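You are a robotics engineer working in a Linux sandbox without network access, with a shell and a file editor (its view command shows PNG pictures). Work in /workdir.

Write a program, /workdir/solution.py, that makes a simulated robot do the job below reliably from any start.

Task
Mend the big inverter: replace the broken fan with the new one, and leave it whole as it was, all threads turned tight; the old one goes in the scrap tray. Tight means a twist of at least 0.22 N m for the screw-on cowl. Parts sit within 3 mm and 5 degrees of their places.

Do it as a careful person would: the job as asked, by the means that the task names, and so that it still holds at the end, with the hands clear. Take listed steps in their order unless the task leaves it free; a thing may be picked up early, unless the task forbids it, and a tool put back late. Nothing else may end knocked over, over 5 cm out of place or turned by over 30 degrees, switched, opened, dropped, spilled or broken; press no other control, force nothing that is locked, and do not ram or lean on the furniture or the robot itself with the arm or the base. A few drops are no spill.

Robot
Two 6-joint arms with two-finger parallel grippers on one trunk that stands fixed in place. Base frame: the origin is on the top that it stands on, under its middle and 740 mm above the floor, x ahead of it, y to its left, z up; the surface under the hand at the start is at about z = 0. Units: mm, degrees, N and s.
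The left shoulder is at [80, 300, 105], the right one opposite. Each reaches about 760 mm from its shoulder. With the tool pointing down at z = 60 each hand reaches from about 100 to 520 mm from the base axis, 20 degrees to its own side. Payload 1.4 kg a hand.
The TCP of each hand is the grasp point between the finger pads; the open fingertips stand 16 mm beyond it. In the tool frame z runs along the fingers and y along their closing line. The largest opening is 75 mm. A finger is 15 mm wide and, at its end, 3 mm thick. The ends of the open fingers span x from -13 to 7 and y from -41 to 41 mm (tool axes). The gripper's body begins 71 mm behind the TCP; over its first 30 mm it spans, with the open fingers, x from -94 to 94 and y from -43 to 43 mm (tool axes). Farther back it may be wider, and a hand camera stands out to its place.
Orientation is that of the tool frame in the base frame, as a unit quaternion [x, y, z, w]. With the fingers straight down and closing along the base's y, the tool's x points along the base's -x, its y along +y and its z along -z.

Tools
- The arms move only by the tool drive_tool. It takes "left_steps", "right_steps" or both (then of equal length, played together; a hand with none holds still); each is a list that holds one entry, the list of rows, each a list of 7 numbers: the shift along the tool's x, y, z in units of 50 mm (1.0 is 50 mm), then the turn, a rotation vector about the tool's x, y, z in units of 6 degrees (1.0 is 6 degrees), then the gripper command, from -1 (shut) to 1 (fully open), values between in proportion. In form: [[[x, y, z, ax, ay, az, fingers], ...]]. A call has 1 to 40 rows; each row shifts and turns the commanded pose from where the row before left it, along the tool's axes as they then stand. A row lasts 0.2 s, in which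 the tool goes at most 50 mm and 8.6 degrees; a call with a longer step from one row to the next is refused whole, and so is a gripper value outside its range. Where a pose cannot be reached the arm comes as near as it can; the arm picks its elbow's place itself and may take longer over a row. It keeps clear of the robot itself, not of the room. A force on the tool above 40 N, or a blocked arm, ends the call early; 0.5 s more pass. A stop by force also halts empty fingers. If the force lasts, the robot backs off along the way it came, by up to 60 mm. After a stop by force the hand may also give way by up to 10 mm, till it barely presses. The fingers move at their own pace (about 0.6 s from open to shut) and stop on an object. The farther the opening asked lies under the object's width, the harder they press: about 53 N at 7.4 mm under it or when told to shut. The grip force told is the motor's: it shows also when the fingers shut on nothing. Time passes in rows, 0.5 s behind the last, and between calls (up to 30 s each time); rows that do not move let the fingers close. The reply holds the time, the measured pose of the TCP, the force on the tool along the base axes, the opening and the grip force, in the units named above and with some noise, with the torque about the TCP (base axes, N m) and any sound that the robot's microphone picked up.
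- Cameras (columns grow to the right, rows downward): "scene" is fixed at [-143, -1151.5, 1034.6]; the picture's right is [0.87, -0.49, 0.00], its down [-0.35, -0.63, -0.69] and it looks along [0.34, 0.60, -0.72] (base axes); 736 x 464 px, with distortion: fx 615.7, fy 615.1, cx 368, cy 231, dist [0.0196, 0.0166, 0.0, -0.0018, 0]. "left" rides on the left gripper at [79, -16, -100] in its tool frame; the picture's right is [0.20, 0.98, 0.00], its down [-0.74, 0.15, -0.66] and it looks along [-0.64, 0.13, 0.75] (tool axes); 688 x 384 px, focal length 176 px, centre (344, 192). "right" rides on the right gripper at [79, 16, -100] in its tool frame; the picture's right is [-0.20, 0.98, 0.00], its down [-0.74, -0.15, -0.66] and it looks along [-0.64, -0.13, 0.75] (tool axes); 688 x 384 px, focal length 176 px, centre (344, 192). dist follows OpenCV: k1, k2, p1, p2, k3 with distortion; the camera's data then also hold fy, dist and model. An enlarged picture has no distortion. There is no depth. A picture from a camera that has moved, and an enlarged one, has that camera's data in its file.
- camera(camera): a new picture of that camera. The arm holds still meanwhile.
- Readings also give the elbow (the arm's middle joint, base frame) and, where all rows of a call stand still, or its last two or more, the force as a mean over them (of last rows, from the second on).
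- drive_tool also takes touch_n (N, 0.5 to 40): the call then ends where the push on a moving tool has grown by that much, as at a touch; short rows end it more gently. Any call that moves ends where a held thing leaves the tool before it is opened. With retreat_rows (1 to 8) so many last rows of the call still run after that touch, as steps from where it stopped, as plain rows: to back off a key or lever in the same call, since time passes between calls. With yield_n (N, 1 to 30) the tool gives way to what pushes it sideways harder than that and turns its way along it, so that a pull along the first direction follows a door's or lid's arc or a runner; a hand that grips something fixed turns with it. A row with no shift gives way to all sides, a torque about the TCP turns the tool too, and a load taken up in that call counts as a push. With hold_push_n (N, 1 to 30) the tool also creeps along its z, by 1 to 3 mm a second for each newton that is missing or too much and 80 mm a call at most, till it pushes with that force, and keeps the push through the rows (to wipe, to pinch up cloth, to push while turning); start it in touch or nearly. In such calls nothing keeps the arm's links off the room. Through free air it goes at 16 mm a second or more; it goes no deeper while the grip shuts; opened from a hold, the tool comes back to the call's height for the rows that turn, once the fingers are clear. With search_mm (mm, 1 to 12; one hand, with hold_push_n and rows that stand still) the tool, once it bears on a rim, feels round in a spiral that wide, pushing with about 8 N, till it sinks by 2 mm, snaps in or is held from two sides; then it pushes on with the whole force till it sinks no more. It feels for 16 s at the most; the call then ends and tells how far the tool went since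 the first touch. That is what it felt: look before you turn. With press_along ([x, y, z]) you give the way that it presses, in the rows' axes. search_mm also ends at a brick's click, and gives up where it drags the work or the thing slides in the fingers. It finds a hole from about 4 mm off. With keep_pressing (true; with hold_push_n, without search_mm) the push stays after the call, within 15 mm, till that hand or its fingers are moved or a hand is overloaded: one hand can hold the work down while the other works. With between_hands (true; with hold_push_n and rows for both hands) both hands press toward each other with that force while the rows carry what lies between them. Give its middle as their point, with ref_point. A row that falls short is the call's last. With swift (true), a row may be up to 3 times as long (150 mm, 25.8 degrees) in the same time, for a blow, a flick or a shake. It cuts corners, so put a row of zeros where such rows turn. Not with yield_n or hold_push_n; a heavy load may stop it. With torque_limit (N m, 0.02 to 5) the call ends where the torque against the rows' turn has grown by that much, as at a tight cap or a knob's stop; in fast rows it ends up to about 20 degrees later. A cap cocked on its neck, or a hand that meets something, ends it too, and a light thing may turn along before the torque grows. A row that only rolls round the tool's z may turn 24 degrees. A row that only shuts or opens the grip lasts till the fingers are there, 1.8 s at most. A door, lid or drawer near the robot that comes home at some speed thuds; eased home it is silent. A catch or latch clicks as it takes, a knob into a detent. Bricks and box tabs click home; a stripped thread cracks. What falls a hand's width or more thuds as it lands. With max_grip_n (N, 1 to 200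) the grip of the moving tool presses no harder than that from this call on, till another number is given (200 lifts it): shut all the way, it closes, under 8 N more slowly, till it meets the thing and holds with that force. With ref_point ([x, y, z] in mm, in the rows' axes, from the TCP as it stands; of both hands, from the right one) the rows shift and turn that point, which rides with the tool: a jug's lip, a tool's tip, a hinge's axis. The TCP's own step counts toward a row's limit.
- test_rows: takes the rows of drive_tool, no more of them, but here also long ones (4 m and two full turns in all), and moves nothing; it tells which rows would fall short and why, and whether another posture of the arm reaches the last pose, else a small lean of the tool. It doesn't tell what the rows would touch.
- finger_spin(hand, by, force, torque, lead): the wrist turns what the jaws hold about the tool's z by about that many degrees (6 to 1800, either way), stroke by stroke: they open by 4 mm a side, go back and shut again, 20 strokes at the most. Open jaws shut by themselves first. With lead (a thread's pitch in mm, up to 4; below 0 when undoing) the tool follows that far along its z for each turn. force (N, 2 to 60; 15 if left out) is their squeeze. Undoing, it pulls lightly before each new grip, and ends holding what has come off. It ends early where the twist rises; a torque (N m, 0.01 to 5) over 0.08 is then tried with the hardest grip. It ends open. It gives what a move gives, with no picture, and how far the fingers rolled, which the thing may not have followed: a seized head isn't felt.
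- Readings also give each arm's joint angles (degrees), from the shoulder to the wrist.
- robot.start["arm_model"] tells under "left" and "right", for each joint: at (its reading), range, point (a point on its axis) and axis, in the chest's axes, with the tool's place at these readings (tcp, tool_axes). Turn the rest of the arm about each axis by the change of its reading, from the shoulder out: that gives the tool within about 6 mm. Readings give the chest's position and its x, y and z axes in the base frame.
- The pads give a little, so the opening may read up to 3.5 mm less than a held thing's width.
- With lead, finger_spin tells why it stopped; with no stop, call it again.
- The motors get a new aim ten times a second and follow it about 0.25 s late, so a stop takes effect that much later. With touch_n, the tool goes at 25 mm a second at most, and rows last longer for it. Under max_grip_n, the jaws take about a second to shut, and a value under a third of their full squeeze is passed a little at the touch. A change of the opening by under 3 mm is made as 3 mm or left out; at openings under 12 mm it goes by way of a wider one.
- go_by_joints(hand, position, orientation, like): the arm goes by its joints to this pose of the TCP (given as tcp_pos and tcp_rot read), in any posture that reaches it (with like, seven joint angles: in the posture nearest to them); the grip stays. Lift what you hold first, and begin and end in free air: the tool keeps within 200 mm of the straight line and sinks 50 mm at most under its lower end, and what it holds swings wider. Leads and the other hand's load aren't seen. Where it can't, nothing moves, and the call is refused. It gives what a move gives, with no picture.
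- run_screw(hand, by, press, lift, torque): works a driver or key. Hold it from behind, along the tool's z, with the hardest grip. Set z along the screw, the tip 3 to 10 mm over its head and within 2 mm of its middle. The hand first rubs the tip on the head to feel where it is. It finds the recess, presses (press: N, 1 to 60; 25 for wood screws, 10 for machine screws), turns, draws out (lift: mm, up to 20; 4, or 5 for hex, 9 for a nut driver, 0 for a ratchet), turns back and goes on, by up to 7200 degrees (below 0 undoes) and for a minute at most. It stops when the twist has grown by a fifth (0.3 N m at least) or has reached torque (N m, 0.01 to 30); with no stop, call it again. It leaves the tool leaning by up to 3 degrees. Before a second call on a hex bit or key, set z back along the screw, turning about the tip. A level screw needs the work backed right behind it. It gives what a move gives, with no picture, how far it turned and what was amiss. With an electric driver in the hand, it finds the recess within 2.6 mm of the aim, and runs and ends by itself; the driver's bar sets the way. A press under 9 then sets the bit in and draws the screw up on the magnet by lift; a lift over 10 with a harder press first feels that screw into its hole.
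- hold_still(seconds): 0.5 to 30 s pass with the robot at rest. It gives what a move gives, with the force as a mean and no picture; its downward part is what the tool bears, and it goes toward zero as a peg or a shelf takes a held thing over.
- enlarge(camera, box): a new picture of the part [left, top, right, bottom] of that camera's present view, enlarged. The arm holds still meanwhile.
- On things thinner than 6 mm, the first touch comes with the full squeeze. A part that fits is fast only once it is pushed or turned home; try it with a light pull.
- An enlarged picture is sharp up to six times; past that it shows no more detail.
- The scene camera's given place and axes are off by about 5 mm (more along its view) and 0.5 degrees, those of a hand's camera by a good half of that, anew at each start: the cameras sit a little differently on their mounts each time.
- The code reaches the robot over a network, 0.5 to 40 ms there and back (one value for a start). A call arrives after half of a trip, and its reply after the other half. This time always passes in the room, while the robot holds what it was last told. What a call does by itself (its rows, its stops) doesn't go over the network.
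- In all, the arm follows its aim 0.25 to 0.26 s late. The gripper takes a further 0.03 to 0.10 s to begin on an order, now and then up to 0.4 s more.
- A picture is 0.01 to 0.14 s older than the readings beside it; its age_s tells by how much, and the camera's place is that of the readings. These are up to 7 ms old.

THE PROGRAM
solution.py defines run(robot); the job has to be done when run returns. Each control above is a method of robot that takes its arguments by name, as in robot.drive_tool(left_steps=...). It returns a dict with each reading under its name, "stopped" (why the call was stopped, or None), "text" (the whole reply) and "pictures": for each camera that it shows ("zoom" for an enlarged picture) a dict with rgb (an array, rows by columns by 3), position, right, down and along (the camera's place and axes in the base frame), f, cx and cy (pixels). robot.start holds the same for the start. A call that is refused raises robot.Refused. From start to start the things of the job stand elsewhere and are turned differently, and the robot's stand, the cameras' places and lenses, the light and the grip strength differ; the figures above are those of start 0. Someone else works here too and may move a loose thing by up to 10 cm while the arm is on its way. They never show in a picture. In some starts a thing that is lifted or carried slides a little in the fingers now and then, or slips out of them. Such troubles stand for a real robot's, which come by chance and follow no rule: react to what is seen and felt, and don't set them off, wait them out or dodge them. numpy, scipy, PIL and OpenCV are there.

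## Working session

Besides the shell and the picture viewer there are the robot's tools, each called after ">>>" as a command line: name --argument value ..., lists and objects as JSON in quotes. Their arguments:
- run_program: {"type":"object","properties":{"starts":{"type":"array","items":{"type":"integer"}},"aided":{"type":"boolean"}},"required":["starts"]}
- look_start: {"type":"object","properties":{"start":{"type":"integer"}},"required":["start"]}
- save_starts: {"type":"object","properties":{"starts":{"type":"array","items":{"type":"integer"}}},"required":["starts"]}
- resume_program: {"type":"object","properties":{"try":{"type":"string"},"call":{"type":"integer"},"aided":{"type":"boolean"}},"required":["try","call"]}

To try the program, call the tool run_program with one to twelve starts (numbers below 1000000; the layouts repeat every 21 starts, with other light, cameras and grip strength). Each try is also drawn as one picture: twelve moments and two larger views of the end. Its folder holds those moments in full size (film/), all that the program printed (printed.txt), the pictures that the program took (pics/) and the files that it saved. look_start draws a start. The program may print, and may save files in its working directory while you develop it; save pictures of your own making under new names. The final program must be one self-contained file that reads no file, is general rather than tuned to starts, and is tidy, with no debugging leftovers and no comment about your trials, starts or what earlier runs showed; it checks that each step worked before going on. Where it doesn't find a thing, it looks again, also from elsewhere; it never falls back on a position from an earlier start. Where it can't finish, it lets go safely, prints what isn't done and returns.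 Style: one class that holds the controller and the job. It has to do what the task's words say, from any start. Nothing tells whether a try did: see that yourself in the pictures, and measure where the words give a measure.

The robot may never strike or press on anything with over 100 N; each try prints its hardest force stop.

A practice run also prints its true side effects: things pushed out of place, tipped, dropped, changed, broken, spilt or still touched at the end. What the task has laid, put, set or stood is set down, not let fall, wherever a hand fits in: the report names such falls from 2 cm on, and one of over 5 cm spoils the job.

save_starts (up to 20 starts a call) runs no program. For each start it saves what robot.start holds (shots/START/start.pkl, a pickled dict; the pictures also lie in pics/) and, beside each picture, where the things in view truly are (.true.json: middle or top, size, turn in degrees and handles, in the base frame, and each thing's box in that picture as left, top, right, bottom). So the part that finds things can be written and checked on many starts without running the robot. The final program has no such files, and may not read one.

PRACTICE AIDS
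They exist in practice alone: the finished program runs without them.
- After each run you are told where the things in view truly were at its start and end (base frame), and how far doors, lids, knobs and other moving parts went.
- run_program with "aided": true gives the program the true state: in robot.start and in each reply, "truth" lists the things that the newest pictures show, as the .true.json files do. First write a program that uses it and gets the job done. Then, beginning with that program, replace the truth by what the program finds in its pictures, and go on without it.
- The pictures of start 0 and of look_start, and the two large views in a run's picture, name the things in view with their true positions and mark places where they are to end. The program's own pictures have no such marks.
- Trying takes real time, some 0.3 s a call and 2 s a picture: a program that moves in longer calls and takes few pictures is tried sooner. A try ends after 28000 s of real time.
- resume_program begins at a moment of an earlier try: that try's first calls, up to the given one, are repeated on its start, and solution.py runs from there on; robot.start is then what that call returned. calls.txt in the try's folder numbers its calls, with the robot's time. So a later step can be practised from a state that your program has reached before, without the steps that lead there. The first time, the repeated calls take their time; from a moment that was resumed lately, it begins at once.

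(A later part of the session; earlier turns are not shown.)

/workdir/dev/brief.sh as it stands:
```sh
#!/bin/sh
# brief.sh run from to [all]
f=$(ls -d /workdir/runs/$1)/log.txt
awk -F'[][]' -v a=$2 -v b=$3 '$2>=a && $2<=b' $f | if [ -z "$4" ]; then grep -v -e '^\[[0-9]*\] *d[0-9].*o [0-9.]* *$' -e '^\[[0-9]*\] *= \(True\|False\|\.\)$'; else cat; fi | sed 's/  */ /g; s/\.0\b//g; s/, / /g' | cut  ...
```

>>> run_program --starts '[151,152,153,154,155,156,157,158,159,160,161,162]' --aided true

```text
start 151: the program ran to its end; ended at 636 s after 500 calls; force stops 2, the hardest at 40 N; side effects: none; picture: runs/057_start151/film.png
truly, at the start (base frame, mm): big inverter middle [324.0, -163.0, 49.0], turned -51.0 degrees; new fan middle [132.0, 170.0, 21.0], turned -113.0 degrees; screw-on cowl middle [352.0, -197.0, 118.0], turned -51.0 degrees; mend scrap top [334.0, -570.0, 4.0], turned -99.0 degrees; leaflet middle [654.0, -164.0, 203.0], turned -87.0 degrees; scrap tray middle [334.0, -570.0, 15.0], turned -99.0 degrees
truly, at the end (base frame, mm): big inverter middle [324.0, -163.0, 49.0], turned -51.0 degrees; screw-on cowl middle [352.0, -197.0, 118.0], turned -124.0 degrees; broken fan middle [334.0, -569.0, 25.0], turned -10.0 degrees; mend scrap top [334.0, -570.0, 4.0], turned -99.0 degrees; scrap tray middle [334.0, -570.0, 15.0], turned -99.0 degrees
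Setback: the right arm met something.

start 152: the program ran to its end; ended at 586 s after 475 calls; force stops 0; side effects: none; picture: runs/057_start152/film.png
truly, at the start (base frame, mm): big inverter middle [356.0, -313.0, 49.0], turned -137.0 degrees; new fan middle [307.0, -90.0, 21.0], turned 26.0 degrees; screw-on cowl middle [323.0, -344.0, 118.0], turned -130.0 degrees; mend scrap top [273.0, -618.0, 4.0], turned -114.0 degrees; leaflet middle [648.0, -319.0, 203.0], turned -89.0 degrees; scrap tray middle [273.0, -618.0, 15.0], turned -114.0 degrees
truly, at the end (base frame, mm): big inverter middle [356.0, -313.0, 49.0], turned -137.0 degrees; screw-on cowl middle [323.0, -344.0, 118.0], turned 178.0 degrees; broken fan middle [272.0, -619.0, 25.0], turned 156.0 degrees; mend scrap top [273.0, -618.0, 4.0], turned -114.0 degrees; scrap tray middle [273.0, -618.0, 15.0], turned -114.0 degrees; leaflet middle [648.0, -319.0, 203.0], turned -89.0 degrees

start 153: the program ran to its end; ended at 663 s after 532 calls; force stops 0; side effects: none; picture: runs/057_start153/film.png
truly, at the start (base frame, mm): big inverter middle [344.0, -263.0, 49.0], turned -73.0 degrees; new fan middle [334.0, -36.0, 21.0], turned -41.0 degrees; screw-on cowl middle [357.0, -306.0, 118.0], turned -73.0 degrees; mend scrap top [256.0, -532.0, 4.0], turned -81.0 degrees; scrap tray middle [256.0, -532.0, 15.0], turned -81.0 degrees; leaflet middle [658.0, -331.0, 203.0], turned -92.0 degrees
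truly, at the end (base frame, mm): big inverter middle [344.0, -263.0, 49.0], turned -73.0 degrees; new fan middle [357.0, -306.0, 76.0], turned -73.0 degrees; screw-on cowl middle [357.0, -306.0, 118.0], turned 120.0 degrees; broken fan middle [259.0, -537.0, 25.0], turned -52.0 degrees; mend scrap top [257.0, -532.0, 4.0], turned -81.0 degrees; scrap tray middle [257.0, -532.0, 15.0], turned -81.0 degrees; leaflet middle [658.0, -331.0, 203.0], turned -92.0 degrees

start 154: the program ran to its end; ended at 604 s after 505 calls; force stops 0; side effects: none; picture: runs/057_start154/film.png
truly, at the start (base frame, mm): big inverter middle [323.0, -196.0, 49.0], turned -158.0 degrees; new fan middle [133.0, 89.0, 21.0], turned -63.0 degrees; screw-on cowl middle [282.0, -213.0, 118.0], turned -154.0 degrees; mend scrap top [210.0, -457.0, 4.0], turned -124.0 degrees; leaflet middle [657.0, -190.0, 203.0], turned -91.0 degrees; scrap tray middle [210.0, -457.0, 15.0], turned -124.0 degrees
truly, at the end (base frame, mm): big inverter middle [323.0, -196.0, 49.0], turned -157.0 degrees; screw-on cowl middle [282.0, -213.0, 118.0], turned -158.0 degrees; broken fan middle [209.0, -456.0, 25.0], turned 145.0 degrees; mend scrap top [210.0, -457.0, 4.0], turned -124.0 degrees; scrap tray middle [210.0, -457.0, 15.0], turned -124.0 degrees

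start 155: the program ran to its end; ended at 660 s after 526 calls; force stops 0; side effects: none; picture: runs/057_start155/film.png
truly, at the start (base frame, mm): big inverter middle [243.0, -153.0, 49.0], turned -78.0 degrees; new fan middle [460.0, 61.0, 21.0], turned -74.0 degrees; screw-on cowl middle [252.0, -197.0, 118.0], turned -77.0 degrees; mend scrap top [435.0, -467.0, 4.0], turned -127.0 degrees; scrap tray middle [435.0, -467.0, 15.0], turned -127.0 degrees; leaflet middle [658.0, -163.0, 203.0], turned -92.0 degrees
truly, at the end (base frame, mm): big inverter middle [243.0, -153.0, 49.0], turned -78.0 degrees; new fan middle [252.0, -197.0, 76.0], turned -77.0 degrees; screw-on cowl middle [252.0, -197.0, 118.0], turned -63.0 degrees; broken fan middle [439.0, -469.0, 25.0], turned -128.0 degrees; mend scrap top [435.0, -467.0, 4.0], turned -127.0 degrees; scrap tray middle [435.0, -467.0, 15.0], turned -127.0 degrees

start 156: the program ran to its end; ended at 709 s after 545 calls; force stops 0; side effects: none; picture: runs/057_start156/film.png
truly, at the start (base frame, mm): big inverter middle [344.0, -149.0, 49.0], turned -96.0 degrees; new fan middle [99.0, 9.0, 21.0], turned 87.0 degrees; screw-on cowl middle [339.0, -194.0, 118.0], turned -88.0 degrees; mend scrap top [297.0, -566.0, 4.0], turned -53.0 degrees; scrap tray middle [297.0, -566.0, 15.0], turned -53.0 degrees; leaflet middle [645.0, -235.0, 203.0], turned -93.0 degrees
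truly, at the end (base frame, mm): big inverter middle [344.0, -149.0, 49.0], turned -96.0 degrees; dust filter middle [341.0, -192.0, 102.0], turned -95.0 degrees; new fan middle [339.0, -194.0, 76.0], turned 84.0 degrees; screw-on cowl middle [339.0, -194.0, 118.0], turned 140.0 degrees; broken fan middle [297.0, -568.0, 25.0], turned 127.0 degrees; mend scrap top [297.0, -566.0, 4.0], turned -53.0 degrees; scrap tray middle [297.0, -566.0, 15.0], turned -53.0 degrees; leaflet middle [645.0, -235.0, 203.0], turned -93.0 degrees
Setback: the new fan was not seen well enough to calibrate the left arm.
Setback: the cowl slipped out of the hand.

start 157: the program ran to its end; ended at 637 s after 523 calls; force stops 0; side effects: none; picture: runs/057_start157/film.png
truly, at the start (base frame, mm): big inverter middle [277.0, -156.0, 49.0], turned -162.0 degrees; new fan middle [299.0, 188.0, 21.0], turned -85.0 degrees; screw-on cowl middle [234.0, -170.0, 118.0], turned -162.0 degrees; mend scrap top [422.0, -478.0, 4.0], turned -72.0 degrees; scrap tray middle [422.0, -478.0, 15.0], turned -72.0 degrees; leaflet middle [646.0, -137.0, 203.0], turned -89.0 degrees
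truly, at the end (base frame, mm): big inverter middle [277.0, -156.0, 49.0], turned -162.0 degrees; new fan middle [234.0, -170.0, 76.0], turned -162.0 degrees; screw-on cowl middle [234.0, -170.0, 118.0], turned -147.0 degrees; broken fan middle [422.0, -478.0, 25.0], turned 108.0 degrees; mend scrap top [422.0, -478.0, 4.0], turned -72.0 degrees; scrap tray middle [422.0, -478.0, 15.0], turned -72.0 degrees

start 158: the program ran to its end; ended at 766 s after 634 calls; force stops 0; side effects: none; picture: runs/057_start158/film.png
truly, at the start (base frame, mm): big inverter middle [402.0, 321.0, 49.0], turned -89.0 degrees; new fan middle [190.0, 200.0, 21.0], turned 48.0 degrees; screw-on cowl middle [403.0, 276.0, 118.0], turned -89.0 degrees; mend scrap top [414.0, -150.0, 4.0], turned -72.0 degrees; scrap tray middle [414.0, -150.0, 15.0], turned -72.0 degrees
truly, at the end (base frame, mm): big inverter middle [402.0, 321.0, 49.0], turned -89.0 degrees; screw-on cowl middle [403.0, 276.0, 118.0], turned -89.0 degrees; broken fan middle [414.0, -150.0, 25.0], turned -162.0 degrees; mend scrap top [414.0, -150.0, 4.0], turned -72.0 degrees; scrap tray middle [414.0, -150.0, 15.0], turned -72.0 degrees
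Setback: the old fan was not seen well enough to calibrate the right arm.

start 159: the program ran to its end; ended at 609 s after 487 calls; force stops 0; side effects: none; picture: runs/057_start159/film.png
truly, at the start (base frame, mm): big inverter middle [359.0, -201.0, 49.0], turned -92.0 degrees; new fan middle [121.0, -170.0, 21.0], turned 103.0 degrees; screw-on cowl middle [358.0, -246.0, 118.0], turned -91.0 degrees; mend scrap top [296.0, -593.0, 4.0], turned -76.0 degrees; scrap tray middle [296.0, -593.0, 15.0], turned -76.0 degrees
truly, at the end (base frame, mm): big inverter middle [359.0, -201.0, 49.0], turned -92.0 degrees; screw-on cowl middle [358.0, -246.0, 118.0], turned -77.0 degrees; broken fan middle [295.0, -592.0, 25.0], turned 103.0 degrees; mend scrap top [296.0, -593.0, 4.0], turned -76.0 degrees; scrap tray middle [296.0, -593.0, 15.0], turned -76.0 degrees; leaflet middle [654.0, -362.0, 203.0], turned -90.0 degrees

start 160: the program ran to its end; ended at 637 s after 523 calls; force stops 0; side effects: none; picture: runs/057_start160/film.png
truly, at the start (base frame, mm): big inverter middle [280.0, -311.0, 49.0], turned -124.0 degrees; new fan middle [309.0, -71.0, 21.0], turned -132.0 degrees; screw-on cowl middle [255.0, -348.0, 118.0], turned -124.0 degrees; mend scrap top [227.0, -573.0, 4.0], turned -55.0 degrees; leaflet middle [649.0, -361.0, 203.0], turned -87.0 degrees; scrap tray middle [227.0, -573.0, 15.0], turned -55.0 degrees
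truly, at the end (base frame, mm): big inverter middle [281.0, -311.0, 49.0], turned -124.0 degrees; screw-on cowl middle [255.0, -348.0, 118.0], turned -94.0 degrees; broken fan middle [225.0, -573.0, 25.0], turned -146.0 degrees; mend scrap top [227.0, -573.0, 4.0], turned -55.0 degrees; scrap tray middle [227.0, -573.0, 15.0], turned -55.0 degrees; leaflet middle [649.0, -361.0, 203.0], turned -87.0 degrees

start 161: the program ran to its end; ended at 645 s after 514 calls; force stops 0; side effects: none; picture: runs/057_start161/film.png
truly, at the start (base frame, mm): big inverter middle [358.0, -151.0, 49.0], turned -91.0 degrees; new fan middle [298.0, 196.0, 21.0], turned 77.0 degrees; screw-on cowl middle [358.0, -196.0, 118.0], turned -91.0 degrees; mend scrap top [365.0, -539.0, 4.0], turned -119.0 degrees; scrap tray middle [365.0, -539.0, 15.0], turned -119.0 degrees; leaflet middle [657.0, -87.0, 203.0], turned -93.0 degrees
truly, at the end (base frame, mm): big inverter middle [358.0, -151.0, 49.0], turned -91.0 degrees; new fan middle [358.0, -196.0, 76.0], turned 89.0 degrees; screw-on cowl middle [358.0, -196.0, 118.0], turned -76.0 degrees; broken fan middle [363.0, -537.0, 25.0], turned 151.0 degrees; mend scrap top [365.0, -539.0, 4.0], turned -119.0 degrees; scrap tray middle [365.0, -539.0, 15.0], turned -119.0 degrees

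start 162: the program ran to its end; ended at 632 s after 523 calls; force stops 0; side effects: none; picture: runs/057_start162/film.png
truly, at the start (base frame, mm): big inverter middle [422.0, -302.0, 49.0], turned -93.0 degrees; new fan middle [396.0, -97.0, 21.0], turned -176.0 degrees; screw-on cowl middle [419.0, -347.0, 118.0], turned -93.0 degrees; mend scrap top [225.0, -608.0, 4.0], turned -117.0 degrees; scrap tray middle [225.0, -608.0, 15.0], turned -117.0 degrees
truly, at the end (base frame, mm): big inverter middle [422.0, -302.0, 49.0], turned -93.0 degrees; screw-on cowl middle [419.0, -347.0, 118.0], turned 177.0 degrees; broken fan middle [226.0, -610.0, 25.0], turned -117.0 degrees; mend scrap top [225.0, -608.0, 4.0], turned -117.0 degrees; scrap tray middle [225.0, -608.0, 15.0], turned -117.0 degrees; leaflet middle [656.0, -277.0, 203.0], turned -90.0 degrees
```

```bash
cd /workdir; ls; ls runs | tail -15; grep -n PRINT runs/057_start151/log.txt | head -40; python dev/stats.py 057 | tail -40
```

```text
dev
pics
runs
shots
solution.py
src
src_v1
src_v2
src_v3
src_v4
src_v5
src_v6
src_v7
start0
056_start148
056_start149
056_start150
057_start151
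057_start152
057_start153
057_start154
057_start155
057_start156
057_start157
057_start158
057_start159
057_start160
057_start161
057_start162
65:[43] PRINT Done: find the parts.
246:[156] PRINT Done: take the cowl off.
316:[199] PRINT Done: take the filter out.
384:[239] PRINT Done: scrap the old fan.
454:[289] PRINT Done: fit the new fan.
527:[335] PRINT Done: put the filter back.
634:[403] PRINT Setback: the right arm met something.
797:[497] PRINT Done: screw the cowl on tight.
('cowl', 'bench') 26 share [0.73 0.77 0.87] count 109.0 FAIL [] 0
('cowl', 'hand') 59 share [0.74 0.77 0.86] count 78.0 FAIL [] 0
('cowl', 'high') 292 share [0.67 0.74 0.87] count 36.0 FAIL [] 14
('filter', 'bench') 25 share [0.85 0.85 0.91] count 114.0 FAIL [] 1
('filter', 'hand') 52 share [0.82 0.83 0.87] count 84.0 FAIL [] 0
('filter', 'high') 36 share [0.84 0.86 0.9 ] count 117.0 FAIL [] 0
('inverter', 'bench') 99 share [0.63 0.73 0.93] count 39.0 FAIL [] 0
('new fan', 'bench') 35 share [0.72 0.8  0.91] count 51.0 FAIL ['161:0.52/65', '161:0.46/45', '162:0.53/29'] 17
('new fan', 'hand') 26 share [0.7  0.73 0.8 ] count 65.0 FAIL [] 0
('old fan', 'bench') 25 share [0.65 0.7  0.8 ] count 70.0 FAIL [] 0
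('old fan', 'hand') 27 share [0.72 0.74 0.83] count 63.0 FAIL [] 0
('old fan', 'high') 24 share [0.87 0.91 0.96] count 48.0 FAIL [] 0
('tray', 'bench') 25 share [0.74 0.78 0.97] count 43.0 FAIL ['153:0.65/47', '153:0.52/31', '153:0.46/22'] 27
('filter', 'remove_filter') [ 0.22 85.1   0.2 ] [ 1.1 85.6  0.6]
('old fan', 'scrap_old_fan') [ 0.32 55.4   0.1 ] [ 1.36 56.1   0.4 ]
('filter', 'fit_filter') [ 0.22 84.8   0.1 ] [ 2.04 86.    0.3 ]
('cowl', 'fit_cowl') [ 0.61 84.3   0.1 ] [ 2.96 85.4   0.4 ]
rms [0.33 0.46 0.49 0.53 7.15 9.45]
insert lowers {4: ['151', '153', '155', '158', '162'], 3: 3, 5: ['154', '161'], 6: ['157', '160']}
idle [0.09 0.09 0.14 0.14] tz [0.83 0.87 1.08 1.09]
```

```bash
cd /workdir; wc -l src/*.py
```

```text
    48 src/drops.py
    27 src/inject.py
    22 src/inject2.py
    28 src/inject3.py
   509 src/part1.py
    55 src/part2.py
  1251 src/part3.py
    14 src/resume.py
    74 src/tail.py
  2028 total
```

```bash
cd /workdir; cp -r src src_v8; dev/brief.sh 057_start151 385 415 all | cut -c1-220
```

```text
[385] d11 <358.5 -195.1 158 y-23.2 l21.7> e [-1.1 -3.9 0.1 -1.5 0.4 2.7] F [-2.1 -2.7 7.5] Tz 0.32 o 47.3 
[385] = .
[386] d5 <358.5 -195.2 158.2 y-24.8 l21.7> e [ 0. -0.3 0.2 0.1 0. -1.6] F [-2.5 -1.3 3.7] Tz 0.12 o 47.3 
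[387] d1 <357.5 -193.6 155.3 y-25.8 l21.1> e [-1.4 2.5 -3. 0.7 0.5 -0.7] F [-4.7 -3.1 -2.9] Tz 0.01 o 74.9 
[387] grip_cowl -1
[388] d1 <357.5 -193.6 155.4 y-25.8 l21.1> e [-1.4 2.5 -2.9 0.7 0.5 -0.7] F [-3.8 -2.7 -2.8] Tz 0.07 o 74.9 
[389] d2 <358 -190.5 159.3 y-26.6 l20.6> e [ 0.4 3.1 -2.8 0.7 0.2 -0.6] F [-3.3 -3.2 -2.3] Tz 0.02 o 74.9 
[390] d26 <357.6 -191.9 156.3 y63.2 l20.2> e [-2.9 2.5 -4.8 0.7 1.2 -2.3] F [0.6 1.6 0.5] Tz -0.04 o 74.9 
[391] d1 <363.6 -193.6 161.9 y66.5 l20.8> e [ 2.4 2.7 0.9 0.6 -0.6 0.6] F [-2.5 -0.2 -2.6] Tz -0.06 o 74.9 
[392] d1 <361.6 -194.9 160.6 y66.6 l20.6> e [ 0.5 1. -0.4 0.4 -0.4 0.7] F [3.8 1.3 1] Tz -0.04 o 74.9 
[392] look right cowl
[393] v51 cowl OK <354.7 -197 94.2 y64 l4.4> 0.70 95 truth ([357 -196] 88 -115 5)
[393] = True
[394] d1 <360.7 -196.9 161 y64.2 l17.9> e [ 2.8 1.2 1.8 0.5 -0.8 0.9] F [-4.8 0.1 -3.1] Tz 0.07 o 74.9 
[395] d1 <356.4 -200 159.5 y62.8 l16.6> e [-1.6 -1.1 0.4 -0.4 0.5 0. ] F [-0.1 -0.3 0.8] Tz 0.07 o 74.9 
[396] d1 <354.5 -200.8 158 y62.2 l16.2> e [-3.6 -1.7 -1.1 -0.6 0.9 -0.5] F [3.7 0.7 2] Tz 0.04 o 74.9 
[396] clasp right cowl grip(w14 c3 phi20)
[397] d1 <355.3 -200.9 158.3 y62.2 l16.2> e [-2.6 -2.4 -0.8 -0.7 0.9 -0.5] F [-2.9 -0.2 0.1] Tz 0.06 o 13.2 
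[397] twist -88.87 5
[398] d18 <353.2 -201.3 157.7 y57.2 l16.3> e [ 4.2 0.1 -0.6 0.5 0.2 83.2] F [-4.8 -0.8 0.3] Tz -0.05 o 13.2 STOP row 4 the force on the tool passed its limit ['stops so far: 1 the hardest at
[398] = .
[399] d5 <353.2 -201.5 157.4 y57.6 l16.3> e [ 0.1 -0.1 -0.3 -0. -0.1 0.6] F [0.8 -0.2 3.5] Tz -0.04 o 13.2 ['stops so far: 1 the hardest at 40 N']
[399] tighten 0.14
[399] twist -2
[400] d4 <352.6 -201.1 157.5 y56.6 l16.5> e [-0.6 0.6 0.1 0.1 0. 0.8] F [4.2 0 7.2] Tz 0.07 o 13.2 ['stops so far: 1 the hardest at 40 N']
[400] = .
[400] twist -2
[401] d4 <353.2 -200.5 157.5 y54.7 l16.6> e [0. 1.5 0.1 0.2 0. 1. ] F [3.6 0.5 4.7] Tz 0.1 o 13.2 ['stops so far: 1 the hardest at 40 N']
[401] = .
[401] twist -2
[402] d4 <352.2 -201.5 157.6 y52.7 l16.3> e [-0.8 0.7 0.3 -0. 0. 1. ] F [-0.3 -0.5 1.5] Tz -0.05 o 13.2 STOP row 4 the force on the tool passed its limit ['stops so far: 2 the hardest at 40 
[403] d1 <354.1 -202 157.4 y54.4 l16.2> e [ 1. -1.3 -0.1 -0.4 -0.2 -0.3] F [-4.7 -1.2 -0.3] Tz -0.04 o 13.2 ['stops so far: 2 the hardest at 40 N']
[403] PRINT Setback: the right arm met something.
[403] TRUTH [('big inverter' [324 -163] 0 -51 0) ('new fan' [352 -197] 55 130 0) ('screw-on cowl' [355 -197] 89 -124 4) ('scrap tray' [334 -570] 0 -99 0) ('dust filter' [353 -196] 85 -51 0) 
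[404] d1 <352.6 -202.6 156.8 y54.8 l16> e [-0.6 -1.6 -0.7 -0.4 -0. 0.2] F [4.9 0.8 2.8] Tz -0.04 o 29.3 ['stops so far: 2 the hardest at 40 N']
[404] grip_cowl -1
[405] d1 <352.9 -202.5 156.9 y54.8 l16> e [-0.4 -1.3 -0.6 -0.4 -0. 0.2] F [-2.5 -0.6 -3.2] Tz -0.02 o 74.9 ['stops so far: 2 the hardest at 40 N']
[406] d2 <354.6 -202 161.8 y54.9 l16.2> e [ 1.9 0. -0.3 0.1 -0.4 -0. ] F [-5.7 -1 -3] Tz -0.05 o 74.9 ['stops so far: 2 the hardest at 40 N']
[407] d13 <351.4 -202.7 159.8 y55.8 l19.3> e [-1.5 -2.2 -1.3 -0.5 0.5 0.2] F [5.1 0.8 2.6] Tz -0.05 o 74.9 ['stops so far: 2 the hardest at 40 N']
[408] d1 <353.3 -201.2 161.1 y56 l20> e [ 0.6 -1.4 0. -0.1 -0.1 0.2] F [2.4 0.2 -0.1] Tz -0.05 o 74.9 ['stops so far: 2 the hardest at 40 N']
[408] look right cowl
[409] v52 cowl OK <353.5 -197.8 92.3 y55.8 l0.1> 0.73 99 truth ([352 -197] 92 -124 0)
[409] = True
[410] d1 <352.1 -200.1 158.1 y56.2 l19.9> e [ 0.2 0.5 0.9 0. -0. 0.2] F [5.4 0 1.8] Tz 0.04 o 74.9 ['stops so far: 2 the hardest at 40 N']
[410] clasp right cowl grip(w14 c3 phi20)
[411] d1 <351.6 -199.6 157.9 y56.2 l20> e [-0.2 1. 0.7 0.2 0.1 0.3] F [-1.8 -1.6 -0.4] Tz 0.04 o 13.2 ['stops so far: 2 the hardest at 40 N']
[412] d6 <351.7 -199.5 157.4 y56.3 l20.4> e [-0.1 1. 0.2 0.4 -0.4 0.3] F [0.7 -2.2 5] Tz 0.04 o 13.2 ['stops so far: 2 the hardest at 40 N']
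[412] twist -83.08 5
[413] d17 <350.9 -195.7 156.1 y-24.7 l20.2> e [-0.3 -0.1 -0.5 -0.2 0.1 2. ] F [-3.6 -2.4 5.2] Tz 0.1 o 13.4 ['stops so far: 2 the hardest at 40 N']
[413] = .
[414] d5 <350.8 -195.6 156.7 y-25.8 l20.2> e [ 0.1 -0.7 0.6 0.1 0. -1.2] F [-1.4 0 3.3] Tz 0.1 o 13.2 ['stops so far: 2 the hardest at 40 N']
[415] d1 <351.3 -195.5 155.6 y-26.2 l20.1> e [ 0.3 0.5 -1.1 -0. 0.1 -0.4] F [0.5 0.1 2] Tz 0.04 o 74.9 ['stops so far: 2 the hardest at 40 N']
[415] grip_cowl -1
```

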